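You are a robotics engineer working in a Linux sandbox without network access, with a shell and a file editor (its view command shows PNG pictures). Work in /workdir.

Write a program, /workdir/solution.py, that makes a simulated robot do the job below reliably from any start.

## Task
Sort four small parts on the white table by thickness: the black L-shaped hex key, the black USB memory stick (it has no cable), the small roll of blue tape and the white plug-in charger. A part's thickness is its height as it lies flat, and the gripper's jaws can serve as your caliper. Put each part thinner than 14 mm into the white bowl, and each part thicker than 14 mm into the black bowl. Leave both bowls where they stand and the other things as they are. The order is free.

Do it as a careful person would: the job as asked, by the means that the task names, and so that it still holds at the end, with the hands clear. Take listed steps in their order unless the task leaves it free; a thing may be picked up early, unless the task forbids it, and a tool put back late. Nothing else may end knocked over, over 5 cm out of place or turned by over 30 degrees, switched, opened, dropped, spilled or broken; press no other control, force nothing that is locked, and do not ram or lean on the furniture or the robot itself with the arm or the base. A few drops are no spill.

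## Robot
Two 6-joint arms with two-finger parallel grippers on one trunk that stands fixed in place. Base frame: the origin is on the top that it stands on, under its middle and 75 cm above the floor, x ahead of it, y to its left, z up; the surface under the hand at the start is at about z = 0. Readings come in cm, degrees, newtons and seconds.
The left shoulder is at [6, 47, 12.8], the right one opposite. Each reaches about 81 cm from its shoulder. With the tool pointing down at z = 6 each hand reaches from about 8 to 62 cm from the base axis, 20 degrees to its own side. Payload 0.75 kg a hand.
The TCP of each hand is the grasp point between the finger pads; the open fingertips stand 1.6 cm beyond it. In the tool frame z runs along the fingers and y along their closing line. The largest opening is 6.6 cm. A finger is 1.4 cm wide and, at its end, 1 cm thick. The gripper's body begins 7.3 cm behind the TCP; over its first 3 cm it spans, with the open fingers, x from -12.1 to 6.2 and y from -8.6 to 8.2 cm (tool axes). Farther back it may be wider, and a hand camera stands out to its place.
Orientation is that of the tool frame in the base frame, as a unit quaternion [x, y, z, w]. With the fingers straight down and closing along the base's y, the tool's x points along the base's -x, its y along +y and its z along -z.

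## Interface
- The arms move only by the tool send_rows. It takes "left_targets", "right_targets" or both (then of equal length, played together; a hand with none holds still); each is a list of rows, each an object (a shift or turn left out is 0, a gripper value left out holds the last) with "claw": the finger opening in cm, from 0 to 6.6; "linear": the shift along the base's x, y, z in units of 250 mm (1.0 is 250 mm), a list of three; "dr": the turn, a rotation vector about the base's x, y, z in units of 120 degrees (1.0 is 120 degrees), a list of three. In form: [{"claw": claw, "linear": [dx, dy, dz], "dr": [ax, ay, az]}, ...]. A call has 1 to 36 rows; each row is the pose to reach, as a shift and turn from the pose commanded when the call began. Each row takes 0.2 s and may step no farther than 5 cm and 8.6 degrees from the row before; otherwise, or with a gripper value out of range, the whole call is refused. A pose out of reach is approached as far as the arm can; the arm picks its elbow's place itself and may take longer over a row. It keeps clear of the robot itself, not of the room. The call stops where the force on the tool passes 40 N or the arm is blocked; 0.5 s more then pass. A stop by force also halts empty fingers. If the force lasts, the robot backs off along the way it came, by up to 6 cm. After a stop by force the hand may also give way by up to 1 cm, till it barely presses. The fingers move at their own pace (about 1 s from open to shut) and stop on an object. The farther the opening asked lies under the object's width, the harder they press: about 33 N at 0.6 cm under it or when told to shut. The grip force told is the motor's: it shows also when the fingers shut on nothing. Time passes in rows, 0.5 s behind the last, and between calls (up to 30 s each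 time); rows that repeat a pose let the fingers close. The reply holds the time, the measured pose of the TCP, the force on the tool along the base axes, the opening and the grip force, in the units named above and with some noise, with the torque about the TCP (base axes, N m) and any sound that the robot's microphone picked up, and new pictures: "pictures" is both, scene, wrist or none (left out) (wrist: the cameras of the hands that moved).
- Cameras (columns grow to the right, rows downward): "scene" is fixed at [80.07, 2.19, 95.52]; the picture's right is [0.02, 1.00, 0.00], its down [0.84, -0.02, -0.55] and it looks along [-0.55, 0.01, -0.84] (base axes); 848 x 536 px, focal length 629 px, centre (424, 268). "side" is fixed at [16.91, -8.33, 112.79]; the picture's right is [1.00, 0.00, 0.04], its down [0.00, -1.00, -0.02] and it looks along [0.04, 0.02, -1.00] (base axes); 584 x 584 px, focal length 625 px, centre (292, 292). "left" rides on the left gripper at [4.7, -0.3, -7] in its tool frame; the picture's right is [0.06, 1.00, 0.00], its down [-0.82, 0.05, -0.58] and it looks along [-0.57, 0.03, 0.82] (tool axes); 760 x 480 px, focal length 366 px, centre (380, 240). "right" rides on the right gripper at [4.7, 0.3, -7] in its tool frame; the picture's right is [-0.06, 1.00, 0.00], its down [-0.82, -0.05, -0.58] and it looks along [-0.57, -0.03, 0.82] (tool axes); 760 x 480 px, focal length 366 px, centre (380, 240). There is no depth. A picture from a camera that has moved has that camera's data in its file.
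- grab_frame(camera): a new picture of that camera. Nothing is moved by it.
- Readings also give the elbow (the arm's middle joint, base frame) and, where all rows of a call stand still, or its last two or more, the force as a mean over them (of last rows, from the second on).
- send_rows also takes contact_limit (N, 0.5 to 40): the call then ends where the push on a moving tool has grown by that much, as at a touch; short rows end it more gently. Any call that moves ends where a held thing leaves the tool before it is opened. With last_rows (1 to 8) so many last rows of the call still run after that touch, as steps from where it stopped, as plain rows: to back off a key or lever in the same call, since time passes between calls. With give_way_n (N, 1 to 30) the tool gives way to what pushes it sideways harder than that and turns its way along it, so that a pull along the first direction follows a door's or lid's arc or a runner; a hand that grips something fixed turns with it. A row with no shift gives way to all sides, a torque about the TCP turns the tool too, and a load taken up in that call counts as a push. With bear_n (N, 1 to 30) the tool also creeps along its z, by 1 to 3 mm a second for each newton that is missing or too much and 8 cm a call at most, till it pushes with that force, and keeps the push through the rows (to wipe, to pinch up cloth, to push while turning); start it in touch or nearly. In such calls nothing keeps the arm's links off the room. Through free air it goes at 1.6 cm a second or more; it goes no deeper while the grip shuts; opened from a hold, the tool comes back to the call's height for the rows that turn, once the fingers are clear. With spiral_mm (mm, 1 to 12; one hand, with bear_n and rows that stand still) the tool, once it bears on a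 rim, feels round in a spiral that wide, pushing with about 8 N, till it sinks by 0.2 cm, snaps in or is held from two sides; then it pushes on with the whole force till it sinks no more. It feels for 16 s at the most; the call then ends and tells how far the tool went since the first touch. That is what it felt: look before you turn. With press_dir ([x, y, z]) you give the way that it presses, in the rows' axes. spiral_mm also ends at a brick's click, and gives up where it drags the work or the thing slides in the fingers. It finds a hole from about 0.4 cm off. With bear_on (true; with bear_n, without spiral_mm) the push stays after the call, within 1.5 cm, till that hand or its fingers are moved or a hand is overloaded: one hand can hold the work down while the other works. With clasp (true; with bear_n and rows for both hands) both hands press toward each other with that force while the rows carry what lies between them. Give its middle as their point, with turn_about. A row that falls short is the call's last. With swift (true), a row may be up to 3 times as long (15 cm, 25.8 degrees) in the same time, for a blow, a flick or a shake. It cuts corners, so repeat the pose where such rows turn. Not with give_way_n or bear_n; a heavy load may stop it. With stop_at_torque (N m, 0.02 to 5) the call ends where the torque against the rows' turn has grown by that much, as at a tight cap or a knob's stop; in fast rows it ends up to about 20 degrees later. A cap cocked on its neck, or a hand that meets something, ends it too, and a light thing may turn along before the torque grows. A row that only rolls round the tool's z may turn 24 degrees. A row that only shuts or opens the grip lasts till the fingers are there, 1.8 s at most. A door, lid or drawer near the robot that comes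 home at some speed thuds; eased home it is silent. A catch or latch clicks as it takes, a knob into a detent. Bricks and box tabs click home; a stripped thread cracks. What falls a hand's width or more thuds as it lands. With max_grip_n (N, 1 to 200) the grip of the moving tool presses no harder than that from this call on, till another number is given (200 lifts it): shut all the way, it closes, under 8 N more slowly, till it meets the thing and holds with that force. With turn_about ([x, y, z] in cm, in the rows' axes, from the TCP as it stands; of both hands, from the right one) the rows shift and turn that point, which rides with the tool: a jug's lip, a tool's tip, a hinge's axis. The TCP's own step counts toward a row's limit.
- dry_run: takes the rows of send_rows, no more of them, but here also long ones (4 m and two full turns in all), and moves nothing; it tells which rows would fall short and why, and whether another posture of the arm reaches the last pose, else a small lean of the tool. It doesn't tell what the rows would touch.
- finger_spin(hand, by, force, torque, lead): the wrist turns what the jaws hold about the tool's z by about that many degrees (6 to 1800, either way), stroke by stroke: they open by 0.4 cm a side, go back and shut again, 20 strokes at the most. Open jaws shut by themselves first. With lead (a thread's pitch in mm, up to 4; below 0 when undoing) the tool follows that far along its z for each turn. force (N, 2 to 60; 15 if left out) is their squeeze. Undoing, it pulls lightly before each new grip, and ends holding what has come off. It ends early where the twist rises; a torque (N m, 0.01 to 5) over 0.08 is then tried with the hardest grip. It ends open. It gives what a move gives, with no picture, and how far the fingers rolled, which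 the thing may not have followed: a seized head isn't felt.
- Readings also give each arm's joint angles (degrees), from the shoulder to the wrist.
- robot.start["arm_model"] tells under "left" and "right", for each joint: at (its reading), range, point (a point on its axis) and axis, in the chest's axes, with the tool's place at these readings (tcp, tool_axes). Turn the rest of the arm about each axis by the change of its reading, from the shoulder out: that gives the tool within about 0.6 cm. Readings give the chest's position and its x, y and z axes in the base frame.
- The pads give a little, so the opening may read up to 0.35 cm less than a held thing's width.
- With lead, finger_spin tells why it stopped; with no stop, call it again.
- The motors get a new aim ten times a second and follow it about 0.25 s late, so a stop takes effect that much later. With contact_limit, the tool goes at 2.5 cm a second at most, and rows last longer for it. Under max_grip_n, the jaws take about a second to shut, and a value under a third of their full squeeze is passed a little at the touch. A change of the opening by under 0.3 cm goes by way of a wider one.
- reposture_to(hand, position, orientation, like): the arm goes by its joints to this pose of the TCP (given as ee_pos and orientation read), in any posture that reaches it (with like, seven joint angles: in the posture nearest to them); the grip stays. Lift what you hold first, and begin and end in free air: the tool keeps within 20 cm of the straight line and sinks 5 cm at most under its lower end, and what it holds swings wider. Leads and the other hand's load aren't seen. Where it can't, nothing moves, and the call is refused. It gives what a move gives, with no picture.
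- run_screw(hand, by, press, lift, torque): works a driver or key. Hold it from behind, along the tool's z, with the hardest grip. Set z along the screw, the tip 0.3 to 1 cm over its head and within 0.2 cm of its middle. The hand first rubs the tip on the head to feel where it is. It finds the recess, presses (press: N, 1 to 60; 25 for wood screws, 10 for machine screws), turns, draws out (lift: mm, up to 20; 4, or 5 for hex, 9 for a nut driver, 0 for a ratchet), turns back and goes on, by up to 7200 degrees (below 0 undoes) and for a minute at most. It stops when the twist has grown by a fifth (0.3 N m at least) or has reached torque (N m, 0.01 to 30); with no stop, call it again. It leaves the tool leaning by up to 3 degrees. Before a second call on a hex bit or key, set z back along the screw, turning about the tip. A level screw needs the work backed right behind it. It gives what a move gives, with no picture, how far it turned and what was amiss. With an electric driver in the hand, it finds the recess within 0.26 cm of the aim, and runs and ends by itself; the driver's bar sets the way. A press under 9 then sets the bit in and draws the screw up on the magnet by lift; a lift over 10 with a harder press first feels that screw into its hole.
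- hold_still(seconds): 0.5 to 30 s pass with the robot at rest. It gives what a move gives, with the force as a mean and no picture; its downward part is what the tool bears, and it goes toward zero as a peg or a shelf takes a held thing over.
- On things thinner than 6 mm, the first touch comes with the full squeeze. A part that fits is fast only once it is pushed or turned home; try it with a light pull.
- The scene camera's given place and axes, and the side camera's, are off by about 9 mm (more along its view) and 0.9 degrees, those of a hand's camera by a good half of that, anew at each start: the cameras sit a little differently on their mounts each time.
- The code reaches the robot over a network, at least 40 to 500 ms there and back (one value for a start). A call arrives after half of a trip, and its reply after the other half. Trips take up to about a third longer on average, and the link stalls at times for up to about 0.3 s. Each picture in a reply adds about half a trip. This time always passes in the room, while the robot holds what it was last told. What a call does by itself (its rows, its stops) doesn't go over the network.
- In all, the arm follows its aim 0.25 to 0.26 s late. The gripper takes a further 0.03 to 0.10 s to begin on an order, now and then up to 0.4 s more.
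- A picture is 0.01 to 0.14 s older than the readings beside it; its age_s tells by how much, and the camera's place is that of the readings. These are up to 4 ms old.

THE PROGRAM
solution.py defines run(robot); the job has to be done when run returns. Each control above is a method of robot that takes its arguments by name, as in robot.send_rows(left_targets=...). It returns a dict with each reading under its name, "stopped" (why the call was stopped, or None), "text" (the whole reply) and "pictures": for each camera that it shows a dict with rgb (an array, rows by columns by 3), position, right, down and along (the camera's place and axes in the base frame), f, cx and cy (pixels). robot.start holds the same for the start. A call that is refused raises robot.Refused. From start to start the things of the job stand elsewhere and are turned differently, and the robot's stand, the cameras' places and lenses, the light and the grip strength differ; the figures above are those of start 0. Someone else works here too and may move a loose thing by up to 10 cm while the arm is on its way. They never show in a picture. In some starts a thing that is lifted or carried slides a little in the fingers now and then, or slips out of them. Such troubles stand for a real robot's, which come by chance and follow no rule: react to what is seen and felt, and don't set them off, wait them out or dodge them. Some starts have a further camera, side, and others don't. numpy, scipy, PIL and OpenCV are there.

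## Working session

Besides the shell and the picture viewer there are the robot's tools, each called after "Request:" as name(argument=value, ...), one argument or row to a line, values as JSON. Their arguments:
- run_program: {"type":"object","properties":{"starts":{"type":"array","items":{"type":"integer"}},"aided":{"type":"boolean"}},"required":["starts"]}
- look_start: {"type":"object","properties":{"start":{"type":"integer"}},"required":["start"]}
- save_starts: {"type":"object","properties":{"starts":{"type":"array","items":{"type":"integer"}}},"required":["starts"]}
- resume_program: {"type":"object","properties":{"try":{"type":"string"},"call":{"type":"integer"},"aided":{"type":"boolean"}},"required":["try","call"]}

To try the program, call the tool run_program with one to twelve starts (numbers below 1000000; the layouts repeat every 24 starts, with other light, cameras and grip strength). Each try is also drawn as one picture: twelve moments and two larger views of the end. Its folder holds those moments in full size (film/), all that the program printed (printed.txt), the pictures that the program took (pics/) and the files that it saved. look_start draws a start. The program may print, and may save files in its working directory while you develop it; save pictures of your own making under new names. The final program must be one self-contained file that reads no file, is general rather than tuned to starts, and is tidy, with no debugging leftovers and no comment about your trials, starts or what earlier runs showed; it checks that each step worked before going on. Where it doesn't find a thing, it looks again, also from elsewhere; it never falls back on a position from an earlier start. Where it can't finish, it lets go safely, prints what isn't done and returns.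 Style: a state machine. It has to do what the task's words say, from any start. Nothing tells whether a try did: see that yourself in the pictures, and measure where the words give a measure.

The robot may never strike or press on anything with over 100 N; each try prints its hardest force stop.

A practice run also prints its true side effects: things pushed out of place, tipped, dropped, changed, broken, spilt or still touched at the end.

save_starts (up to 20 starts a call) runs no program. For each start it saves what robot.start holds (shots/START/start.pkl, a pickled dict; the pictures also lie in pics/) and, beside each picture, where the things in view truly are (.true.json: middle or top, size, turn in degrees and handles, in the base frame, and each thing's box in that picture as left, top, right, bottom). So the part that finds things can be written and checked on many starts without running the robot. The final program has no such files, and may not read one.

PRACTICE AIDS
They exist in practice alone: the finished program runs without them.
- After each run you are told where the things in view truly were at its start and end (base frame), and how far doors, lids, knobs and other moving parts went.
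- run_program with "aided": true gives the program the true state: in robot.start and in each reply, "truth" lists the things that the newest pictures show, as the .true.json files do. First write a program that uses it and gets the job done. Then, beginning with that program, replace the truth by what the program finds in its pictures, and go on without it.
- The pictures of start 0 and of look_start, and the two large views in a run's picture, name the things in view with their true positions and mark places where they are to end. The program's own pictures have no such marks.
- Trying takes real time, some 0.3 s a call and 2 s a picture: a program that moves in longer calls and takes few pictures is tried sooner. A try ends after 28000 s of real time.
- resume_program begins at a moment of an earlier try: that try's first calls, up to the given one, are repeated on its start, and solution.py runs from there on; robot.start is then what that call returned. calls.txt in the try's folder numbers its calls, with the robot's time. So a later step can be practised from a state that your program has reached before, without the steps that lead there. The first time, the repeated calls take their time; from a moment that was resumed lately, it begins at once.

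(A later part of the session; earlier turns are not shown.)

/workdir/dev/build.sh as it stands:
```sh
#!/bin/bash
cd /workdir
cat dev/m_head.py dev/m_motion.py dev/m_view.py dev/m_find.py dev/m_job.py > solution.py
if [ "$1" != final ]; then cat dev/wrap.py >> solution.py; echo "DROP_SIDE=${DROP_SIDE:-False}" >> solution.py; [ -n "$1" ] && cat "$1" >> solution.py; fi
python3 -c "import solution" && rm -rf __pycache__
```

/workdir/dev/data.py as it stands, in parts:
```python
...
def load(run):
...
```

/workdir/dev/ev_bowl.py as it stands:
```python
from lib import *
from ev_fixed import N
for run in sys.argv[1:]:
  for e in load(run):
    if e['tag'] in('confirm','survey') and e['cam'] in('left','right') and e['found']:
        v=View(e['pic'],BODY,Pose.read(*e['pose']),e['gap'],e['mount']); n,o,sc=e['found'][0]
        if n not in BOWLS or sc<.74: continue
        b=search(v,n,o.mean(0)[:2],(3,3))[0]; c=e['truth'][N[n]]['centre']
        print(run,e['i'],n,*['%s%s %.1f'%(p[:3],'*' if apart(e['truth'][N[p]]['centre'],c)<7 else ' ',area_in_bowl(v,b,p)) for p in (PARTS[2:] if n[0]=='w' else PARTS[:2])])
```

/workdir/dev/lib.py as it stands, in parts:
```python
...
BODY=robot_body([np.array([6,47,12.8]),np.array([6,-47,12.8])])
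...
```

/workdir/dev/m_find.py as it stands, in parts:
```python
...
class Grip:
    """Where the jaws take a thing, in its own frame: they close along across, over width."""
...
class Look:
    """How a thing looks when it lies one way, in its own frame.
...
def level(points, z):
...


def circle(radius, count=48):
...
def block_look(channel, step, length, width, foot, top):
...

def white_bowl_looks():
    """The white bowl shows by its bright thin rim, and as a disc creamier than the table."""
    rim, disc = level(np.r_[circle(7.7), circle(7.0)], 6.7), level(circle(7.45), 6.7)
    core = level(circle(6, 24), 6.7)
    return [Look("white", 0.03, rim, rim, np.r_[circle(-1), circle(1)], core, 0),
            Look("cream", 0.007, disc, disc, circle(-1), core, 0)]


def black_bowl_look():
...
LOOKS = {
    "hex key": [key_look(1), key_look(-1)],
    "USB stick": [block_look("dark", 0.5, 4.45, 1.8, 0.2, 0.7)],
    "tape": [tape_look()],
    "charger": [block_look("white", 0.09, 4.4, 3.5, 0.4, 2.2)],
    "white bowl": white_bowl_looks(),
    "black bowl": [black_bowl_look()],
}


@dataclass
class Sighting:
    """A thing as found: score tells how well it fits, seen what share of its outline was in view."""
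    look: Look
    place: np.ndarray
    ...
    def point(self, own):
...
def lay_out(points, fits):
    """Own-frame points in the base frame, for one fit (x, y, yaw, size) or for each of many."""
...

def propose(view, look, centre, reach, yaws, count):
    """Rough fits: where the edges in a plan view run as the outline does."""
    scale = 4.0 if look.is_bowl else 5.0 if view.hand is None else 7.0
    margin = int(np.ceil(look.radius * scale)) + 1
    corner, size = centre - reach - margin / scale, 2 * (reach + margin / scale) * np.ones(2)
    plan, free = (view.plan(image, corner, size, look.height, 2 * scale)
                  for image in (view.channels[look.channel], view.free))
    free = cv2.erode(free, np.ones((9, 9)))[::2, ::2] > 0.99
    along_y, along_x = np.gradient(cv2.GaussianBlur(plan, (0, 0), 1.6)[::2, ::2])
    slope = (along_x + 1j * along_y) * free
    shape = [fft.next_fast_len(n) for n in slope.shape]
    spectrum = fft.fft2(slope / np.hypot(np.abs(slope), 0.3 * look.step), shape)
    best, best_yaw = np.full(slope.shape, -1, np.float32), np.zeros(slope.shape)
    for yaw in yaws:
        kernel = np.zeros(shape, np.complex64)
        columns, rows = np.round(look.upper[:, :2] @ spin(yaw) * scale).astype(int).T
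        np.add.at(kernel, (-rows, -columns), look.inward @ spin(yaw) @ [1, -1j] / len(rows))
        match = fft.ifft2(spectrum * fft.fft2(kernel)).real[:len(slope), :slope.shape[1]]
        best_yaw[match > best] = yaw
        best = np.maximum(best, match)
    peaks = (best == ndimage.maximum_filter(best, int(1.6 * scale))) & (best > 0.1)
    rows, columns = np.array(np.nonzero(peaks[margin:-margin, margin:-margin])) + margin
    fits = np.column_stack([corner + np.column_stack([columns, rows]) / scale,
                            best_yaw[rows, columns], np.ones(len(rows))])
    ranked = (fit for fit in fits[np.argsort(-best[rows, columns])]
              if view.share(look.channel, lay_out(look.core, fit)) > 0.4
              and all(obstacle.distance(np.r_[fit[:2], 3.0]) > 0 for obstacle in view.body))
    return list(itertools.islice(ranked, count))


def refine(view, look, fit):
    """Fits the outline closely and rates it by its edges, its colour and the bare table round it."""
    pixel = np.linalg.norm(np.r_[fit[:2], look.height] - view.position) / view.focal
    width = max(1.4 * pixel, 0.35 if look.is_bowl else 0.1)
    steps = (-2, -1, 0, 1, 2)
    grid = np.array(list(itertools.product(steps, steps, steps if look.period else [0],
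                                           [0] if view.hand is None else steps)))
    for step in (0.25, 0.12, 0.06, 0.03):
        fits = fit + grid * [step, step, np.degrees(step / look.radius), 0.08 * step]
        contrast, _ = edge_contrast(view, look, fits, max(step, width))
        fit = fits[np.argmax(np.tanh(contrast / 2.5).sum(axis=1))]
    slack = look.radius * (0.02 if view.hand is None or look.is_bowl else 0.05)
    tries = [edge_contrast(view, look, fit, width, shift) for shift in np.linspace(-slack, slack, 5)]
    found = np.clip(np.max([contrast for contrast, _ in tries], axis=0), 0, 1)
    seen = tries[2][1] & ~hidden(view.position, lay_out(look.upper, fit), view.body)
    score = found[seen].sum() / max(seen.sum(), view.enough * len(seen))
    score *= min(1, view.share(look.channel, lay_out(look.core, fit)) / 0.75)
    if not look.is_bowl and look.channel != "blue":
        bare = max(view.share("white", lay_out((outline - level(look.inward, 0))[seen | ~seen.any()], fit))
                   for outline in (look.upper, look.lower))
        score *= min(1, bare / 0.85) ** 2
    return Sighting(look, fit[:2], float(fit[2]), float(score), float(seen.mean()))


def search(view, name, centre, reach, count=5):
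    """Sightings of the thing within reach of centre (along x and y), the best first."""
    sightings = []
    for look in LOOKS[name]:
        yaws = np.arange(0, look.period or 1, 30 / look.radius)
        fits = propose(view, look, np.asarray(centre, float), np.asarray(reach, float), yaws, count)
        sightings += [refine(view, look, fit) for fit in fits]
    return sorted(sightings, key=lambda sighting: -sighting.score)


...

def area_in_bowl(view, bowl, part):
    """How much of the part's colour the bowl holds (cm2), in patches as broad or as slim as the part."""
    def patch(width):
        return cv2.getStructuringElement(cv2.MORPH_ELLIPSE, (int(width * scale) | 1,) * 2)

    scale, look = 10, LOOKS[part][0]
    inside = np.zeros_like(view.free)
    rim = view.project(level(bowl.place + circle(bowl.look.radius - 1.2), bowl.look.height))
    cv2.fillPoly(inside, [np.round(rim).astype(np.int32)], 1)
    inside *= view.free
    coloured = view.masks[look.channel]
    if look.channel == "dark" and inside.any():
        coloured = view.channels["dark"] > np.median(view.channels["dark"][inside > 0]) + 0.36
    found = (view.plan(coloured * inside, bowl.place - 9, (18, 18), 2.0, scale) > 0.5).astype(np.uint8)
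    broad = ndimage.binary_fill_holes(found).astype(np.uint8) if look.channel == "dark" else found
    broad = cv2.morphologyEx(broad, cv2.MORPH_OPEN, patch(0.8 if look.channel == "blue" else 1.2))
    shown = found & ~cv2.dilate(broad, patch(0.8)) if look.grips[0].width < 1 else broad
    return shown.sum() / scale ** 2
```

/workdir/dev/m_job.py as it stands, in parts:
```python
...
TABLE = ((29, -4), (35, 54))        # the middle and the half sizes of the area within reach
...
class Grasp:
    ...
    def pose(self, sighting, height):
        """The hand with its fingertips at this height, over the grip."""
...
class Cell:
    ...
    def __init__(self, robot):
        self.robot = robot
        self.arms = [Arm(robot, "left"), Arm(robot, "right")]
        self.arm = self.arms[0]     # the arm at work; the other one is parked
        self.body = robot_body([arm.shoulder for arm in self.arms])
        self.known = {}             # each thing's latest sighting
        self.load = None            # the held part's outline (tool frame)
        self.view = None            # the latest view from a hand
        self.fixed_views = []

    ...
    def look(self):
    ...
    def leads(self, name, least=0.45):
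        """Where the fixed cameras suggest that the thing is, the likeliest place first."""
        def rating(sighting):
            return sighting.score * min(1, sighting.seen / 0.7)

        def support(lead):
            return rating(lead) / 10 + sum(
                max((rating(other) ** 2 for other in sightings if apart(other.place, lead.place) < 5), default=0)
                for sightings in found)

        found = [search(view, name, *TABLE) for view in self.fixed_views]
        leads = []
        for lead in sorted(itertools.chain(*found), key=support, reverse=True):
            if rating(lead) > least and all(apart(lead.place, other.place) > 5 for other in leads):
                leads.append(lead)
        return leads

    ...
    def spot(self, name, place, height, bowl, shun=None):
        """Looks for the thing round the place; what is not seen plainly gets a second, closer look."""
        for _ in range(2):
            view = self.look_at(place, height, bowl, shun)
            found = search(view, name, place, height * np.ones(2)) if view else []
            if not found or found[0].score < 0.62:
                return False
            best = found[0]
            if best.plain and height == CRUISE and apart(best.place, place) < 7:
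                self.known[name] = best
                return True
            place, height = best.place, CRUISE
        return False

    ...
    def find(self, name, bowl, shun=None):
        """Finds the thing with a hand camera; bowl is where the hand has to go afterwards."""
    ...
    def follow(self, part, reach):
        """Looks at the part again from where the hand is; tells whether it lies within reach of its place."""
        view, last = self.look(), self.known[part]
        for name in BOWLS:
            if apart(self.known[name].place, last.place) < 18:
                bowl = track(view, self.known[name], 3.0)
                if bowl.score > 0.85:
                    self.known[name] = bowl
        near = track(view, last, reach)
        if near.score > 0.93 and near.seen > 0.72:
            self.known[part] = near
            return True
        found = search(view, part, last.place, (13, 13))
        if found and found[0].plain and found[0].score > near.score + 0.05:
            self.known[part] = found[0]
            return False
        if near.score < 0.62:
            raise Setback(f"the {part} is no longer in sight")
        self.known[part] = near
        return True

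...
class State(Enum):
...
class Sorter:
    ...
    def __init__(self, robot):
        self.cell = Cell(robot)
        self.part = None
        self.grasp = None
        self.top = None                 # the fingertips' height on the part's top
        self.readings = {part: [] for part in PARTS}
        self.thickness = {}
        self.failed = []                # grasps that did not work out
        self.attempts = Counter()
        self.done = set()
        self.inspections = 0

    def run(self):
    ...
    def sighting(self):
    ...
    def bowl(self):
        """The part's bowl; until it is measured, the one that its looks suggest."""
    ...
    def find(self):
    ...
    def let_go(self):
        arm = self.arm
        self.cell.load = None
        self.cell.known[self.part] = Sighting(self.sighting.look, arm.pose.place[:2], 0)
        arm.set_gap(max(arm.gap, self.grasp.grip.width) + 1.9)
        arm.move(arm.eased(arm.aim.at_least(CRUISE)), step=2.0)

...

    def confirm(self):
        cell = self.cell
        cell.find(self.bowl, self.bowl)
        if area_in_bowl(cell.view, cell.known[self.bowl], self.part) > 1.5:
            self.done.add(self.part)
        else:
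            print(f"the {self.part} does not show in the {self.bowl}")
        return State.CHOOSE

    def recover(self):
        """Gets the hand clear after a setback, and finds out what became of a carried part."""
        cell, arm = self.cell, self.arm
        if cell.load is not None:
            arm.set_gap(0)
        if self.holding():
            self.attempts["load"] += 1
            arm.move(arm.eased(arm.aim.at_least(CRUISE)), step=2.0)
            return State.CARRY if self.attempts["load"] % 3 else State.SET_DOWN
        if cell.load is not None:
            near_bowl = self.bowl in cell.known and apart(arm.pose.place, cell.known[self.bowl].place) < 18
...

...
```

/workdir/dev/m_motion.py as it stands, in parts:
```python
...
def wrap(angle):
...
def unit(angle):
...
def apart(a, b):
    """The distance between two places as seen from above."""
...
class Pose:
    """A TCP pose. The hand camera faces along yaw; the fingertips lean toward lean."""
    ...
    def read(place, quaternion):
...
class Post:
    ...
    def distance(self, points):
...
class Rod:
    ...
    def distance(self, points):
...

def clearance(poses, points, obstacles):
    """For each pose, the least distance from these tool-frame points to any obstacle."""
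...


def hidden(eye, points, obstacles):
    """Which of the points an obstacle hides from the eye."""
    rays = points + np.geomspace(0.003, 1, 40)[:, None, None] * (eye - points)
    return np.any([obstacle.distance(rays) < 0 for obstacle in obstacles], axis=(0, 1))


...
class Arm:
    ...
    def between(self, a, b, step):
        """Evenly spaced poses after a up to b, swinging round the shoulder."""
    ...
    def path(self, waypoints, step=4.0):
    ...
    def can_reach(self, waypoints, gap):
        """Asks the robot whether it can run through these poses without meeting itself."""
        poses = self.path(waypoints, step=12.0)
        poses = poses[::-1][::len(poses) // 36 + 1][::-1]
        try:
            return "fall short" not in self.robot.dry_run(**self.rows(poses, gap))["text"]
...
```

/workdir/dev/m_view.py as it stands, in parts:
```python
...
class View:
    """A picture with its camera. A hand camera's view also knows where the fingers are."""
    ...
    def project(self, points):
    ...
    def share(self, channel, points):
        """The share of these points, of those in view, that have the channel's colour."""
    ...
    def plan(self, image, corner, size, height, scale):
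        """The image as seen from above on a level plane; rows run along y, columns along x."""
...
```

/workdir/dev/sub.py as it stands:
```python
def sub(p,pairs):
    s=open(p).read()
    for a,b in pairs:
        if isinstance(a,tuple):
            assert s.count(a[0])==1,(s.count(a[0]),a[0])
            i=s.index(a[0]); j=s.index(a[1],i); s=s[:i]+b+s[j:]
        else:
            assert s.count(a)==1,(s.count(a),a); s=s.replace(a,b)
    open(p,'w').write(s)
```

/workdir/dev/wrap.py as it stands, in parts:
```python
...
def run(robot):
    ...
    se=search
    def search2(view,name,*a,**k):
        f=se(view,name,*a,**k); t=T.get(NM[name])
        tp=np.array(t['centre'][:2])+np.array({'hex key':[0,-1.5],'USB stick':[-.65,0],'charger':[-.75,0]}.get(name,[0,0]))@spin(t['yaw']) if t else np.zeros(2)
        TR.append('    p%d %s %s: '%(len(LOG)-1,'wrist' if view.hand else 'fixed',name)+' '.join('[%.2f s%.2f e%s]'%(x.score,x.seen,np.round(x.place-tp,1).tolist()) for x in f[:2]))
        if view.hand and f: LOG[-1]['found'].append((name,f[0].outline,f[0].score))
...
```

View /workdir/dev/m0.jpg

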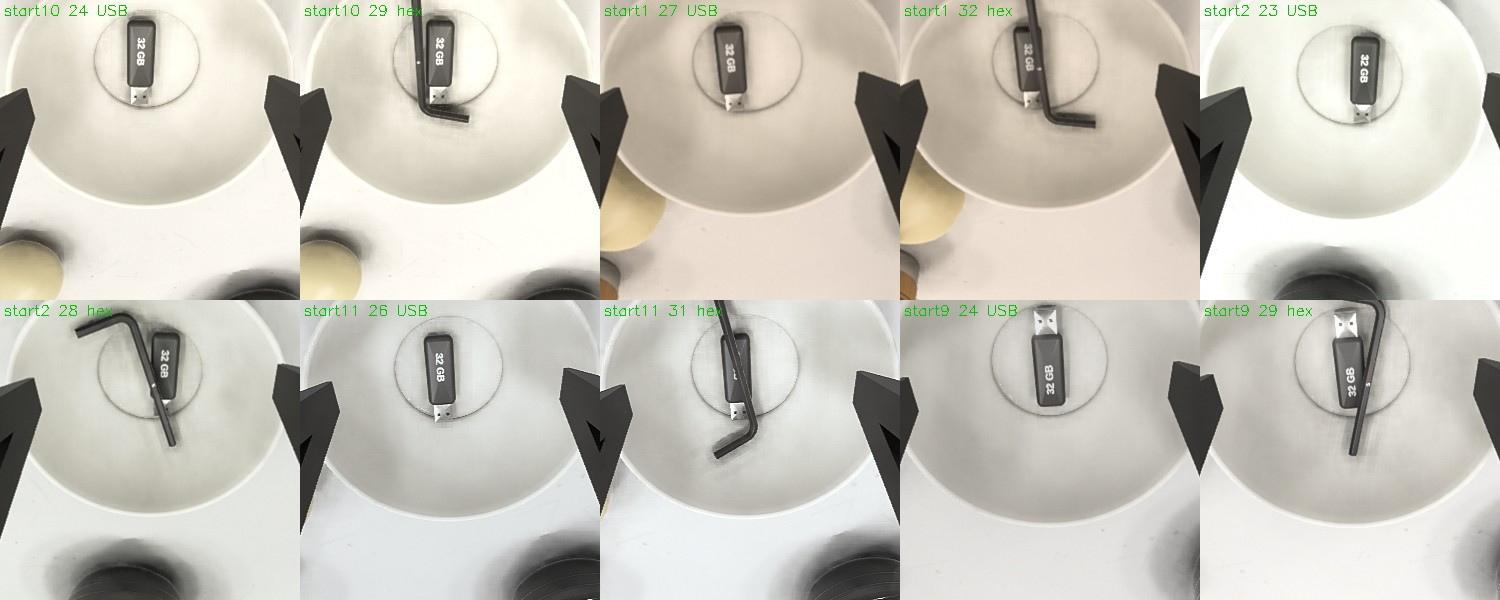

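```bash
cd /workdir; cat > /tmp/e.py <<'E'
import sys; sys.path.insert(0,'dev')
from sub import sub
s=open('dev/m_find.py').read(); i=s.index('def area_in_bowl')
open('dev/m_find.py','w').write(s[:i]+'''def area_in_bowl(view, bowl, channel):
    """How much of this colour lies in the bowl (cm2), thin highlights left out."""
    inside = np.zeros_like(view.free)
    rim = view.project(level(bowl.place + circle(bowl.look.radius - 1.2), bowl.look.height))
    cv2.fillPoly(inside, [np.round(rim).astype(np.int32)], 1)
    inside *= view.free
    coloured, least = view.masks[channel], 11
    if channel == "dark" and inside.any():
        coloured, least = view.channels["dark"] > np.median(view.channels["dark"][inside > 0]) + 0.36, 3
    found = (view.plan(coloured * inside, bowl.place - 9, (18, 18), 2.0, 10) > 0.5).astype(np.uint8)
    patch = cv2.getStructuringElement(cv2.MORPH_ELLIPSE, (least, least))
    return cv2.morphologyEx(found, cv2.MORPH_OPEN, patch).sum() / 100
''')
sub('dev/m_job.py',[(('    def confirm(self):','    def recover'),'''    def confirm(self):
        """The part is in its bowl if that shows more of the part's colour than it did before."""
        cell, channel = self.cell, self.sighting.look.channel
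        cell.find(self.bowl, self.bowl)
        area = area_in_bowl(cell.view, cell.known[self.bowl], channel)
        if area > self.areas[self.bowl, channel] + 2.0:
            self.areas[self.bowl, channel] = area
            self.done.add(self.part)
        else:
            print(f"the {self.part} does not show in the {self.bowl}")
        return State.CHOOSE

'''),
('''        self.done = set()
''','''        self.done = set()
        self.areas = Counter()          # how much of each colour each bowl has shown
''')])
E
python3 /tmp/e.py; sed -i "s/area_in_bowl(v,b,p)/area_in_bowl(v,b,LOOKS[p][0].channel)/" dev/ev_bowl.py; OMP_NUM_THREADS=1 python3 dev/ev_bowl.py $(cd runs; ls -d 009_* 013_* 015_*) | awk '{ $1="";$2="";$4=""; print}' | python3 -c "
import sys,re,collections
D=collections.defaultdict(list)
for l in sys.stdin:
    m=re.findall(r'([a-zA-Z]{3})(\*?) ([\d.]+)',l); k=(l.split()[0],m[0][1],m[1][1]); D[k].append((float(m[0][2]),float(m[1][2])))
for k,v in sorted(D.items()): print(k,len(v),[(min(x),max(x)) for x in zip(*v)])"; dev/build.sh dev/x_drop.py
```

```text
('black', '', '') 18 [(0.0, 5.2), (0.0, 0.0)]
('black', '', '*') 1 [(0.0, 0.0), (29.0, 29.0)]
('black', '*', '') 17 [(14.3, 18.8), (0.0, 0.0)]
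('black', '*', '*') 17 [(2.1, 14.3), (20.6, 35.3)]
('white', '', '') 18 [(0.0, 0.0), (0.0, 0.0)]
('white', '', '*') 1 [(8.2, 8.2), (8.2, 8.2)]
('white', '*', '') 19 [(6.8, 7.8), (6.8, 7.8)]
('white', '*', '*') 16 [(12.4, 19.3), (12.4, 19.3)]
```

Request:
run_program(
  starts=[12,15,16,17],
  aided=true,
)

```text
start 12: the program ran to its end; ended at 765 s after 621 calls; force stops 0; side effects: none; picture: runs/016_start12/film.png
truly, at the start (base frame, cm): usb stick middle [22.2, -12.9, 0.5], turned -62.0 degrees; cereal bowl middle [44.0, -15.2, 3.4], turned -3.0 degrees; usb charger middle [22.6, 10.5, 1.2], turned 15.0 degrees; takeout bowl middle [47.3, 10.2, 3.5], turned -165.0 degrees; insulating tape middle [27.0, -0.2, 1.0], turned -1.0 degrees; hex key middle [35.4, -29.5, 0.3], turned 111.0 degrees; marker pen middle [37.8, -38.0, 0.9], turned 0.0 degrees; banana middle [44.5, 24.2, 1.6]; onion middle [58.8, -20.0, 3.9], turned 10.0 degrees; chilli middle [40.9, 32.8, 0.9], turned 0.0 degrees; dinner plate middle [65.8, -40.0, 1.3], turned 0.0 degrees; paper cup middle [72.8, -18.0, 5.6], turned 0.0 degrees
truly, at the end (base frame, cm): usb stick middle [43.5, -15.2, 1.3], turned -139.0 degrees; cereal bowl middle [44.0, -15.2, 3.4], turned -3.0 degrees; usb charger middle [47.2, 9.9, 1.6], turned 144.0 degrees; takeout bowl middle [47.3, 10.2, 3.5], turned -165.0 degrees; insulating tape middle [27.6, -13.0, 3.1], turned -66.0 degrees; hex key middle [44.6, -16.0, 2.7], turned 30.0 degrees; potato middle [29.9, 55.9, 2.6], turned 70.0 degrees; raisin bagel middle [41.0, 44.3, 1.9]; marker pen middle [37.8, -38.0, 0.9], turned 0.0 degrees; chilli middle [40.9, 32.8, 0.9], turned 0.0 degrees; wide usb plug middle [24.6, 68.8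, 0.3], turned -140.0 degrees; banana middle [44.5, 24.2, 1.6]
truly, parts that move: clamp jaw slides from -27 (shut) to 30 (open) mm: -0.8 at the start, -0.8 to -0.8 on the way, -0.8 at the end; clamp release lever turns from 0 (shut) to 20 (open) degrees: -0 at the start, -0 to -0 on the way, -0 at the end
approach: the charger is no longer in sight
charger: 23 mm thick, for the black bowl
seize: dropped by the harness
seize: dropped by the harness
tape: 19 mm thick, for the black bowl
seize: dropped by the harness
seize: dropped by the harness
find: the tape was not found
USB stick: 9 mm thick, for the white bowl
seize: dropped by the harness
seize: dropped by the harness
hex key: 5 mm thick, for the white bowl
seize: dropped by the harness
the hex key does not show in the white bowl
find: the tape was not found
find: the tape was not found
find: the tape was not found
not done: tape
cpu 60 pics 117

start 15: the program ran to its end; ended at 853 s after 686 calls; force stops 0; side effects: none; picture: runs/016_start15/film.png
truly, at the start (base frame, cm): usb stick middle [9.3, -11.8, 0.5], turned 120.0 degrees; cereal bowl middle [32.6, -14.0, 3.4], turned 0.0 degrees; usb charger middle [8.9, 20.0, 1.2], turned -94.0 degrees; takeout bowl middle [32.4, 8.4, 3.5], turned 45.0 degrees; insulating tape middle [10.7, 0.9, 1.0], turned -14.0 degrees; hex key middle [19.7, -17.7, 0.3], turned -121.0 degrees; banana middle [44.5, 24.2, 1.6]; onion middle [47.6, -20.0, 3.9], turned 10.0 degrees; chilli middle [40.9, 32.8, 0.9], turned 0.0 degrees; marker pen middle [26.6, -38.0, 0.9], turned 0.0 degrees; paper cup middle [61.6, -18.0, 5.6], turned 0.0 degrees; raisin bagel middle [41.0, 44.3, 1.9]; dinner plate middle [54.6, -40.0, 1.3], turned 0.0 degrees
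truly, at the end (base frame, cm): usb stick middle [14.0, -10.2, 2.9], turned -22.0 degrees; cereal bowl middle [32.6, -14.0, 3.4], turned 0.0 degrees; usb charger middle [9.3, 33.9, 1.2], turned 43.0 degrees; takeout bowl middle [32.4, 8.4, 3.5], turned 45.0 degrees; insulating tape middle [32.5, 8.2, 1.4], turned -16.0 degrees; hex key middle [32.9, -13.8, 3.5], turned -136.0 degrees; potato middle [29.9, 55.9, 2.6], turned 70.0 degrees; raisin bagel middle [41.0, 44.3, 1.9]; marker pen middle [26.6, -38.0, 0.9], turned 0.0 degrees; chilli middle [40.9, 32.8, 0.9], turned 0.0 degrees; wide usb plug middle [24.6, 68.8, 0.3], turned -140.0 degrees; dinner plate middle [54.6, -40.0, 1.3], turned 0.0 degrees; banana middle [44.5, 24.2, 1.6]; onion middle [47.6, -20.0, 3.9], turned 10.0 degrees
truly, parts that move: clamp release lever turns from 0 (shut) to 20 (open) degrees: -0 at the start, -0 to -0 on the way, -0 at the end
charger: 24 mm thick, for the black bowl
seize: dropped by the harness
seize: dropped by the harness
approach: a move ended early: out of reach
tape: 18 mm thick, for the black bowl
seize: dropped by the harness
seize: dropped by the harness
USB stick: 9 mm thick, for the white bowl
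seize: dropped by the harness
find: the USB stick was not found
approach: no grasp of the USB stick is in reach
approach: the hex key is no longer in sight
hex key: 5 mm thick, for the white bowl
seize: dropped by the harness
the hex key does not show in the white bowl
approach: a move ended early: out of reach
approach: a move ended early: out of reach
approach: a move ended early: out of reach
find: the USB stick was not found
approach: no grasp of the USB stick is in reach
find: the USB stick was not found
not done: charger, USB stick
cpu 113 pics 144

start 16: the program ran to its end; ended at 529 s after 445 calls; force stops 0; side effects: none; picture: runs/016_start16/film.png
truly, at the start (base frame, cm): usb stick middle [18.1, -6.6, 0.5], turned 66.0 degrees; cereal bowl middle [42.6, -15.8, 3.4], turned 5.0 degrees; usb charger middle [15.2, 16.8, 1.2], turned -165.0 degrees; takeout bowl middle [52.8, 8.2, 3.5], turned -25.0 degrees; insulating tape middle [27.1, -4.1, 1.0], turned -29.0 degrees; hex key middle [15.7, -15.6, 0.3], turned 47.0 degrees; banana middle [44.5, 24.2, 1.6]; marker pen middle [36.0, -38.0, 0.9], turned 0.0 degrees; chilli middle [40.9, 32.8, 0.9], turned 0.0 degrees; onion middle [57.0, -20.0, 3.9], turned 10.0 degrees; raisin bagel middle [41.0, 44.3, 1.9]
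truly, at the end (base frame, cm): usb stick middle [42.4, -15.1, 1.3], turned 45.0 degrees; cereal bowl middle [42.6, -15.8, 3.4], turned 5.0 degrees; usb charger middle [52.2, 9.4, 1.6], turned 142.0 degrees; takeout bowl middle [52.8, 8.2, 3.5], turned -25.0 degrees; insulating tape middle [52.1, 8.6, 3.8], turned 76.0 degrees; hex key middle [42.2, -16.2, 3.5], turned 40.0 degrees; potato middle [29.9, 55.9, 2.6], turned 70.0 degrees; raisin bagel middle [41.0, 44.3, 1.9]; marker pen middle [36.0, -38.0, 0.9], turned 0.0 degrees; chilli middle [40.9, 32.8, 0.9], turned 0.0 degrees; wide usb plug middle [24.6, 68.8, 0.3], turned -140.0 degrees; banana middle [44.5, 24.2, 1.6]; dinner plate middle [64.0, -40.0, 1.3], turned 0.0 degrees
truly, parts that move: clamp release lever turns from 0 (shut) to 20 (open) degrees: -0 at the start, -0 to -0 on the way, -0 at the end
charger: 23 mm thick, for the black bowl
seize: dropped by the harness
seize: dropped by the harness
tape: 19 mm thick, for the black bowl
seize: dropped by the harness
seize: dropped by the harness
USB stick: 8 mm thick, for the white bowl
seize: dropped by the harness
seize: dropped by the harness
hex key: 5 mm thick, for the white bowl
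seize: dropped by the harness
all four parts are sorted
cpu 40 pics 56

start 17: the program ran to its end; ended at 1185 s after 727 calls; force stops 0; side effects: none; picture: runs/016_start17/film.png
truly, at the start (base frame, cm): usb stick middle [10.0, -9.2, 0.5], turned -39.0 degrees; cereal bowl middle [36.2, -16.4, 3.4], turned -88.0 degrees; usb charger middle [13.5, 22.1, 1.2], turned 180.0 degrees; takeout bowl middle [40.9, 8.2, 3.5], turned -120.0 degrees; insulating tape middle [10.1, 4.5, 1.0], turned -175.0 degrees; hex key middle [20.5, -18.5, 0.3], turned 11.0 degrees; banana middle [44.5, 24.2, 1.6]; onion middle [49.9, -20.0, 3.9], turned 10.0 degrees; chilli middle [40.9, 32.8, 0.9], turned 0.0 degrees; marker pen middle [28.9, -38.0, 0.9], turned 0.0 degrees; paper cup middle [63.9, -18.0, 5.6], turned 0.0 degrees; raisin bagel middle [41.0, 44.3, 1.9]; dinner plate middle [56.9, -40.0, 1.3], turned 0.0 degrees
truly, at the end (base frame, cm): usb stick middle [35.6, -16.6, 1.3], turned -134.0 degrees; cereal bowl middle [36.3, -16.6, 3.4], turned -90.0 degrees; usb charger middle [3.6, 16.8, 1.8], turned 134.0 degrees; takeout bowl middle [40.9, 8.2, 3.5], turned -120.0 degrees; insulating tape middle [41.0, 8.5, 1.4], turned -134.0 degrees; hex key middle [36.8, -18.7, 3.1], turned 41.0 degrees; potato middle [29.9, 55.9, 2.6], turned 70.0 degrees; raisin bagel middle [41.0, 44.3, 1.9]; marker pen middle [28.9, -38.0, 0.9], turned 0.0 degrees; chilli middle [40.9, 32.8, 0.9], turned 0.0 degrees; wide usb plug middle [24.6, 68.8, 0.3], turned -140.0 degrees; banana middle [44.5, 24.2, 1.6]; dinner plate middle [56.9, -40.0, 1.3], turned 0.0 degrees; onion middle [49.9, -20.0, 3.9], turned 10.0 degrees
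charger: 24 mm thick, for the black bowl
seize: dropped by the harness
find: the charger was not found
find: the charger was not found
approach: the tape is no longer in sight
tape: 19 mm thick, for the black bowl
seize: dropped by the harness
seize: dropped by the harness
USB stick: 9 mm thick, for the white bowl
seize: dropped by the harness
seize: dropped by the harness
hex key: 5 mm thick, for the white bowl
seize: dropped by the harness
the hex key does not show in the white bowl
find: the charger was not found
find: the charger was not found
find: the charger was not found
not done: charger
cpu 121 pics 158
```

```bash
cd /workdir; cat > dev/moves.py <<'E'
import sys,pickle,numpy as np,glob
N={'hex key':'hex key','USB stick':'usb stick','tape':'insulating tape','charger':'usb charger'}
for d in sorted(sum([glob.glob('runs/%s_start*'%a) for a in sys.argv[1:]],[])):
    try: L=pickle.load(open(d+'/log.pkl','rb'))
    except: continue
    out=[]; lifted=set()
    for a,b in zip(L,L[1:]):
        if b['tag'] in('carry','confirm') : lifted.add(N[b['part']])
        for n,t in b['truth'].items():
            if n in a['truth'] and n not in lifted:
                p,q=np.array(a['truth'][n]['centre'][:2]),np.array(t['centre'][:2])
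                if np.linalg.norm(p-q)>1.8: out.append('%s %s>%s d%.1f dyaw%.0f [%s>%s %s]'%(n[:6],p.round().tolist(),q.round().tolist(),np.linalg.norm(p-q),(t.get('yaw',0)-a['truth'][n].get('yaw',0)+180)%360-180,a['tag'],b['tag'],(b['part'] or '')[:3]))
    print(d[5:],*out[:3] if '016' not in d else [o for o in out if 'approach' in o.split('[')[-1].split('>')[1]])
E
python3 dev/moves.py 008 009 013 015 016; grep -B6 -A1 -m2 "SETBACK a move ended early: out" runs/016_start15/trace.txt | cut -c1-200
```

```text
008_start5 usb ch [9.0, 8.0]>[17.0, 11.0] d8.4 dyaw-3 [approach>find cha]
009_start0 insula [6.0, -13.0]>[8.0, -8.0] d5.1 dyaw4 [approach>approach tap]
009_start21 usb ch [14.0, -0.0]>[11.0, 8.0] d8.6 dyaw8 [approach>approach cha]
009_start4
009_start5 insula [10.0, -5.0]>[15.0, -5.0] d5.8 dyaw1 [approach>approach tap]
013_start10
013_start13
013_start14 usb st [21.0, -22.0]>[25.0, -28.0] d7.8 dyaw-12 [approach>approach USB] hex ke [14.0, -36.0]>[15.0, -31.0] d5.2 dyaw-149 [approach>find hex]
013_start18
013_start22
013_start4 usb st [13.0, -19.0]>[13.0, -21.0] d2.8 dyaw2 [approach>approach USB] usb st [13.0, -21.0]>[11.0, -28.0] d7.1 dyaw1 [approach>approach USB]
015_start1 usb ch [27.0, 16.0]>[24.0, 21.0] d6.1 dyaw-1 [approach>approach cha] usb ch [24.0, 21.0]>[23.0, 23.0] d2.6 dyaw0 [approach>find cha]
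015_start10
015_start11
015_start2
015_start6
015_start7 usb st [10.0, -2.0]>[1.0, 1.0] d9.4 dyaw-8 [approach>approach USB]
015_start8 insula [12.0, -6.0]>[17.0, 0.0] d8.3 dyaw1 [approach>approach tap] hex ke [26.0, -35.0]>[29.0, -35.0] d3.4 dyaw-20 [approach>find hex] hex ke [29.0, -35.0]>[30.0, -38.0] d3.8 dyaw-25 [approach>find hex]
015_start9
016_start12 usb ch [23.0, 10.0]>[22.0, 16.0] d5.3 dyaw2 [approach>approach cha]
016_start15 hex ke [20.0, -18.0]>[24.0, -14.0] d6.0 dyaw-5 [approach>approach hex]
016_start16
016_start17 insula [10.0, 4.0]>[13.0, 0.0] d5.2 dyaw2 [approach>approach tap]
    dry: left hand would fall short: row 12 (row 12: the arm would meet the robot's body; short by 3.7 cm and 0.0 degrees; no clear posture reaches the last pose from he
      #115 t137 l [7.25, 37.03, 16.68] g4.98 F[1.0, 7.0, -3.0] 
    dry: left hand would fall short: row 13 (row 13: the arm would meet the robot's body; short by 4.2 cm and 0.0 degrees; no clear posture reaches the last pose from he
      #118 t141 l [7.15, 32.1, 11.79] g6.63 F[-0.0, -0.0, 6.0] 
    p19 track white: [0.98 s1.00 d[-0.2, 0.4]]
      #120 t142 l [6.96, 32.52, 10.6] g5.01 F[-0.0, -1.0, 6.0] 
  SETBACK a move ended early: out of reach
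RECOVER charger #120 t142
--
    dry: left hand would fall short: row 22, 23 (row 22: the arm would meet the robot's body; short by 1.7 cm and 0.0 degrees; no clear posture reaches the last pose fro
      #485 t594 l [7.3, 37.25, 15.5] g5.01 F[0.0, -7.0, 5.0] 
      #487 t599 l [5.8, 30.88, 15.57] g6.62 F[4.0, 8.0, -4.0] 
      #488 t600 l [5.6, 30.37, 10.59] g6.62 F[-1.0, -1.0, 6.0] 
    p86 track white: [1.00 s1.00 d[-0.8, 0.2]]
      #490 t602 l [6.25, 32.02, 9.77] g5.02 F[-4.0, -10.0, -1.0] 
  SETBACK a move ended early: out of reach
RECOVER charger #490 t602
```

```bash
cd /workdir; python3 - <<'E'
import json,glob,numpy as np,collections
rng=np.random.default_rng(0); C=collections.Counter(); n=0
P=('hex key','usb stick','insulating tape','usb charger')
for s in range(24):
    T={t['name']:t for f in glob.glob(f'shots/{s}/pics/*.true.json') for t in json.load(open(f))['things']}
    for p in P:
        for _ in range(300):
            for k in range(20):
                a=rng.uniform(0,6.283); q=np.array(T[p]['centre'][:2])+rng.uniform(5,10)*np.array([np.cos(a),np.sin(a)])
                if q[0]>-2 and all(np.linalg.norm(q-t['centre'][:2])>3+min(t.get('size',[6,6])[:2])/2 for m,t in T.items() if m!=p): break
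            n+=1; r=np.linalg.norm(q); b=np.hypot(q[0]-6,abs(q[1])-47)
            k='mast<4' if r<4 else 'mast4-6' if r<6 else 'mast6-9' if r<9 else 'base<7' if b<7 else 'base7-10' if b<10 else 'base10-13' if b<13 else 'ok'
            C[k,p[:5] if k!='ok' else '']+=1
for k,v in sorted(C.items()): print(k,'%.2f%%'%(100*0.55*v/n))
E
```

```text
('base10-13', 'hex k') 0.88%
('base7-10', 'hex k') 0.51%
('base<7', 'hex k') 0.17%
('mast4-6', 'insul') 0.42%
('mast4-6', 'usb c') 0.32%
('mast4-6', 'usb s') 0.27%
('mast6-9', 'hex k') 0.06%
('mast6-9', 'insul') 1.18%
('mast6-9', 'usb c') 0.65%
('mast6-9', 'usb s') 0.70%
('mast<4', 'insul') 0.14%
('mast<4', 'usb c') 0.09%
('mast<4', 'usb s') 0.11%
('ok', '') 49.50%
```

```bash
cd /workdir; cat > /tmp/e.py <<'E'
import sys; sys.path.insert(0,'dev')
from sub import sub
sub('dev/m_motion.py',[(('def hidden(','\n\n\n# ---'),'''def hidden(eye, points, obstacles, margin=0.0):
    """Which of the points an obstacle, grown by the margin, hides from the eye."""
    rays = points + np.geomspace(0.003, 1, 40)[:, None, None] * (eye - points)
    return np.any(distance(rays, obstacles) < margin, axis=0)'''),
(('def clearance(','\n\n\ndef hidden'),'''def distance(points, obstacles):
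    return np.min([np.full(points.shape[:-1], 99.0)] + [each.distance(points) for each in obstacles], axis=0)


def clearance(poses, points, obstacles):
    """For each pose, the least distance from these tool-frame points to any obstacle."""
    return distance(np.array([pose.point(points) for pose in poses]), obstacles).min(axis=1)'''),
('''        poses = self.path(waypoints, step=12.0)
        poses = poses[::-1][::len(poses) // 36 + 1][::-1]
''','''        way, last = self.path(waypoints[:-1], 12.0), self.between([self.aim, *waypoints][-2], waypoints[-1], 2.0)
        poses = [pose for run, most in ((way, 26), (last, 10)) for pose in run[::-(len(run) // most + 1)][::-1]]
'''),
])
sub('dev/m_find.py',[
('''def white_bowl_looks():''','''def standing_tape_look():
    """The roll of tape on its edge, its axis along y."""
    arc = 3.05 * unit(np.linspace(15, 165, 12)).T
    sides = [(x, side * 0.95, z) for side in (-1, 1) for x, z in arc]
    ends = [(side * 3.05, y, 0) for side in (-1, 1) for y in (-0.6, -0.2, 0.2, 0.6)]
    inward = [(0, -np.sign(y)) for _, y, _ in sides] + [(-np.sign(x), 0) for x, _, _ in ends]
    outline, middle = np.array(sides + ends), np.array([0, 0, 3.05])
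    return Look("blue", 0.08, middle + outline, middle + outline * [1, 1, -1], np.array(inward),
                middle + outline[:12] * [0.95, 0, 0.95], 180, [Grip((0, 0), 90, 1.9)])


def white_bowl_looks():'''),
('''    "black bowl": [black_bowl_look()],
}
''','''    "black bowl": [black_bowl_look()],
}
TUMBLED_LOOKS = {                   # how a part may come to rest after a fall
    "USB stick": [block_look("dark", 0.5, 4.45, 0.9, 0.2, 1.6)],
    "tape": [standing_tape_look()],
    "charger": [block_look("white", 0.09, 4.4, 2.3, 0.4, 3.3), block_look("white", 0.09, 3.5, 2.3, 0.4, 4.2)],
}
'''),
('''def propose(''','''def colour_fit(view, look, fit):
    """The share of the thing's own colour in it, as far as it shows beside the robot's body."""
    core = lay_out(look.core, fit)
    core = core[~hidden(view.position, core, view.body, margin=1.2)]
    return view.share(look.channel, core) if len(core) > 0.22 * len(look.core) else 0.0


def propose('''),
('''              if view.share(look.channel, lay_out(look.core, fit)) > 0.4
              and all(obstacle.distance(np.r_[fit[:2], 3.0]) > 0 for obstacle in view.body))''','''              if view.share(look.channel, lay_out(look.core, fit)) > 0.25 and colour_fit(view, look, fit) > 0.4)'''),
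('view.plan(image, corner, size, look.height, 2 * scale)','view.plan(image, corner, size, look.upper[:, 2].mean(), 2 * scale)'),
('''    seen = tries[2][1] & ~hidden(view.position, lay_out(look.upper, fit), view.body)
''','''    outline = lay_out(look.upper, fit)
    exposed = distance(outline, view.body) > 0.8
    seen = tries[2][1] & exposed & ~hidden(view.position, outline, view.body)
'''),
('min(1, view.share(look.channel, lay_out(look.core, fit)) / 0.75)','min(1, colour_fit(view, look, fit) / 0.75)'),
('''        bare = max(view.share("white", lay_out((outline - level(look.inward, 0))[seen | ~seen.any()], fit))
                   for outline in (look.upper, look.lower))''','''        bare = max(view.share("white", lay_out((edge - level(look.inward, 0))[seen | ~seen.any()], fit))
                   for edge in (look.upper, look.lower))'''),
('float(score), float(seen.mean()))','float(score), seen.sum() / max(exposed.sum(), 1))'),
('''def search(view, name, centre, reach, count=5):
    """Sightings of the thing within reach''','''def search(view, looks, centre, reach, count=5):
    """Sightings of a thing within reach'''),
('for look in LOOKS[name]:','for look in looks:'),
])
sub('dev/m_job.py',[
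('''        self.known = {}  ''','''        self.looks = dict(LOOKS)    # how each thing may look by now
        self.known = {}  '''),
('search(view, name, *TABLE)','search(view, self.looks[name], *TABLE)'),
('search(view, name, place,','search(view, self.looks[name], place,'),
('search(view, part, last.place','search(view, self.looks[part], last.place'),
('''        self.cell.load = None
        self.cell.known''','''        self.cell.load = None
        self.cell.looks[self.part] = LOOKS[self.part] + TUMBLED_LOOKS.get(self.part, [])
        self.cell.known'''),
])
sub('dev/wrap.py',[('''    def search2(view,name,*a,**k):
        f=se(view,name,*a,**k);''','''    def search2(view,looks,*a,**k):
        name=next(n for n in LOOKS if LOOKS[n][0] is looks[0])
        f=se(view,looks,*a,**k);'''),
("'[%.2f s%.2f e%s]'%(x.score,x.seen,","'[L%d %.2f s%.2f e%s]'%([l is x.look for l in looks].index(True),x.score,x.seen,")])
E
python3 /tmp/e.py; cat >> dev/lib.py <<'E'
_search=search
def search(view,name,*a,**k): return _search(view,LOOKS[name] if isinstance(name,str) else name,*a,**k)
E
cat > dev/ev_t.py <<'E'
from lib import *
from ev_fixed import N,tpos
# all wrist views in which a part is within 10 cm of the line of sight: best fit with all looks
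for a in sys.argv[1:]:
    run,name=a.split(':'); looks=LOOKS[name]+TUMBLED_LOOKS.get(name,[]); out=[]
    for e in load(run):
        t=e['truth'][N[name]]
        if e['cam'] in('left','right'):
            P=Pose.read(*e['pose'])
            if apart(P.place,t['centre'])>12 or e['load'] is not None or e['part']!=name: continue
            v=View(e['pic'],BODY,P,e['gap'],e['mount']); f=search(v,looks,np.array(t['centre'][:2]),(12,12))
        elif e['part']==name: v=View(e['pic'],BODY); f=search(v,looks,*TABLE)
        else: continue
        out.append('%d%s z%.1f h%.0f '%(e['i'],e['cam'][:2],t['centre'][2],v.position[2])+' '.join('[L%d %.2f s%.2f e%.1f]'%([l is x.look for l in looks].index(True),x.score,x.seen,apart(x.place,t['centre'])) for x in f[:2]))
    print(a,*out[:22],sep='\n  ')
E
OMP_NUM_THREADS=1 python3 dev/ev_t.py 016_start12:tape 016_start17:charger "016_start15:USB stick"
```

```text
016_start12:tape
  16le z1.0 h23 [L0 1.00 s1.00 e1.2] [L1 0.44 s1.00 e1.1]
  17le z1.0 h18 [L0 1.00 s1.00 e1.0] [L1 0.34 s0.88 e0.8]
  18le z1.0 h14 [L0 1.00 s0.78 e0.8]
  19le z1.0 h13 [L0 1.00 s0.77 e0.8] [L1 0.16 s0.91 e1.9]
  20le z1.4 h22 [L0 0.90 s1.00 e2.2] [L1 0.49 s1.00 e2.9]
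  21le z1.4 h23 [L0 0.97 s1.00 e1.4] [L1 0.46 s1.00 e1.1]
  22le z1.4 h15 [L0 0.90 s0.98 e1.6] [L0 0.71 s1.00 e0.9]
  23le z1.4 h12 [L0 0.74 s0.93 e0.8] [L1 0.43 s0.66 e2.6]
  24le z3.1 h21 [L1 1.00 s1.00 e1.1] [L1 0.81 s1.00 e1.6]
  26sc z3.1 h84 [L1 0.95 s1.00 e1.6] [L0 0.32 s1.00 e0.6]
  27si z3.1 h140 [L1 1.00 s1.00 e0.6] [L1 0.45 s1.00 e2.1]
  29le z3.1 h21 [L1 0.98 s1.00 e0.9] [L1 0.78 s1.00 e0.9]
  33ri z3.1 h37 [L1 0.99 s1.00 e0.8] [L1 0.43 s1.00 e2.8]
  69sc z3.1 h84 [L1 0.96 s1.00 e1.6] [L1 0.34 s1.00 e1.5]
  70si z3.1 h140 [L1 1.00 s1.00 e0.6] [L1 0.45 s1.00 e2.1]
  72le z3.1 h21 [L1 0.98 s1.00 e0.9] [L1 0.79 s1.00 e1.0]
  76ri z3.1 h36 [L1 0.99 s1.00 e0.8] [L1 0.43 s1.00 e2.8]
  84sc z3.1 h84 [L1 0.96 s1.00 e1.6] [L0 0.32 s1.00 e0.7]
  85si z3.1 h140 [L1 1.00 s1.00 e0.6] [L1 0.45 s1.00 e2.1]
  87le z3.1 h21 [L1 0.98 s1.00 e0.9] [L1 0.78 s1.00 e1.0]
  91ri z3.1 h24 [L1 0.95 s1.00 e0.4] [L1 0.36 s1.00 e2.7]
  92ri z3.1 h36 [L1 0.99 s1.00 e0.8] [L1 0.44 s1.00 e2.8]
016_start17:charger
  6le z1.2 h23 [L1 0.99 s1.00 e1.2] [L0 0.98 s1.00 e1.3]
  7le z1.2 h18 [L0 1.00 s1.00 e0.8] [L2 0.71 s1.00 e1.1]
  8le z1.2 h14 [L0 0.82 s1.00 e0.7] [L2 0.72 s1.00 e0.9]
  9le z1.2 h14 [L0 0.82 s1.00 e0.6] [L0 0.74 s1.00 e0.9]
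  12le z1.8 h23 [L1 1.00 s1.00 e1.6] [L2 1.00 s1.00 e1.3]
  13sc z1.8 h73 [L2 0.73 s1.00 e57.1] [L1 0.72 s1.00 e58.5]
  14si z1.8 h102 [L1 0.96 s1.00 e0.8] [L2 0.92 s1.00 e0.6]
  25le z1.8 h36 [L1 1.00 s0.76 e2.0] [L0 0.88 s0.71 e2.1]
  33sc z1.8 h73 [L2 0.73 s1.00 e57.1] [L1 0.71 s1.00 e58.5]
  34si z1.8 h102 [L1 0.96 s1.00 e0.8] [L2 0.91 s1.00 e0.6]
  45le z1.8 h36 [L1 1.00 s0.76 e2.0] [L0 0.89 s0.76 e2.1]
  83sc z1.8 h73 [L2 0.88 s1.00 e43.1] [L1 0.83 s1.00 e43.7]
  84si z1.8 h102 [L1 0.96 s1.00 e0.8] [L2 0.91 s1.00 e0.6]
  98le z1.8 h36 [L1 1.00 s0.76 e2.0] [L2 0.87 s0.94 e2.2]
  104sc z1.8 h73 [L2 0.87 s1.00 e43.1] [L1 0.83 s1.00 e43.8]
  105si z1.8 h102 [L1 0.96 s1.00 e0.8] [L2 0.91 s1.00 e0.6]
  119le z1.8 h36 [L1 1.00 s0.76 e2.1] [L2 0.93 s0.84 e2.1]
  126sc z1.8 h73 [L2 0.88 s1.00 e43.1] [L1 0.83 s1.00 e43.7]
  127si z1.8 h102 [L1 0.96 s1.00 e0.8] [L2 0.91 s1.00 e0.6]
  143le z1.8 h36 [L1 1.00 s0.84 e2.0] [L0 0.85 s0.83 e2.1]
016_start15:USB stick
  32ri z0.5 h24 [L0 1.00 s1.00 e1.0] [L1 0.68 s1.00 e1.4]
  33ri z0.5 h17 [L0 1.00 s1.00 e0.6] [L1 0.89 s1.00 e7.3]
  34ri z0.5 h13 [L0 1.00 s1.00 e0.4] [L1 0.98 s0.75 e7.6]
  35ri z0.5 h13 [L0 1.00 s1.00 e0.4] [L1 0.98 s0.72 e7.4]
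  36ri z2.9 h23 [L1 0.92 s1.00 e1.4] [L1 0.43 s1.00 e8.6]
  37ri z2.9 h36 [L1 0.92 s1.00 e2.3] [L1 0.56 s0.94 e10.8]
  38sc z2.9 h81 [L1 0.80 s1.00 e2.8] [L1 0.56 s1.00 e8.8]
  39si z2.9 h97 [L1 0.52 s1.00 e7.7] [L1 0.51 s1.00 e6.2]
  40ri z2.9 h24 [L1 0.59 s1.00 e1.7] [L1 0.52 s1.00 e7.2]
  44ri z2.9 h36 [L1 0.83 s1.00 e2.5] [L1 0.59 s1.00 e8.2]
  46ri z2.9 h24 [L1 0.81 s1.00 e1.5] [L1 0.73 s0.97 e6.6]
  48ri z2.9 h35 
  55sc z2.9 h81 [L1 0.57 s1.00 e8.8] [L0 0.55 s1.00 e3.2]
  56si z2.9 h97 [L1 0.52 s1.00 e7.7] [L1 0.51 s1.00 e6.2]
  57ri z2.9 h24 [L1 0.57 s1.00 e1.7] [L1 0.54 s1.00 e7.1]
  61ri z2.9 h36 [L1 0.82 s1.00 e2.5] [L1 0.55 s1.00 e8.2]
  63ri z2.9 h24 [L1 0.79 s1.00 e1.3] [L1 0.39 s1.00 e6.0]
  65ri z2.9 h35 
  91sc z2.9 h81 [L1 0.80 s1.00 e2.8] [L1 0.65 s1.00 e24.7]
  92si z2.9 h97 [L1 0.86 s1.00 e21.6] [L1 0.76 s1.00 e20.4]
  93ri z2.9 h24 [L1 0.59 s1.00 e1.6] [L1 0.51 s1.00 e1.3]
  96ri z2.9 h24 [L1 0.75 s1.00 e1.2] [L0 0.29 s1.00 e1.7]
```

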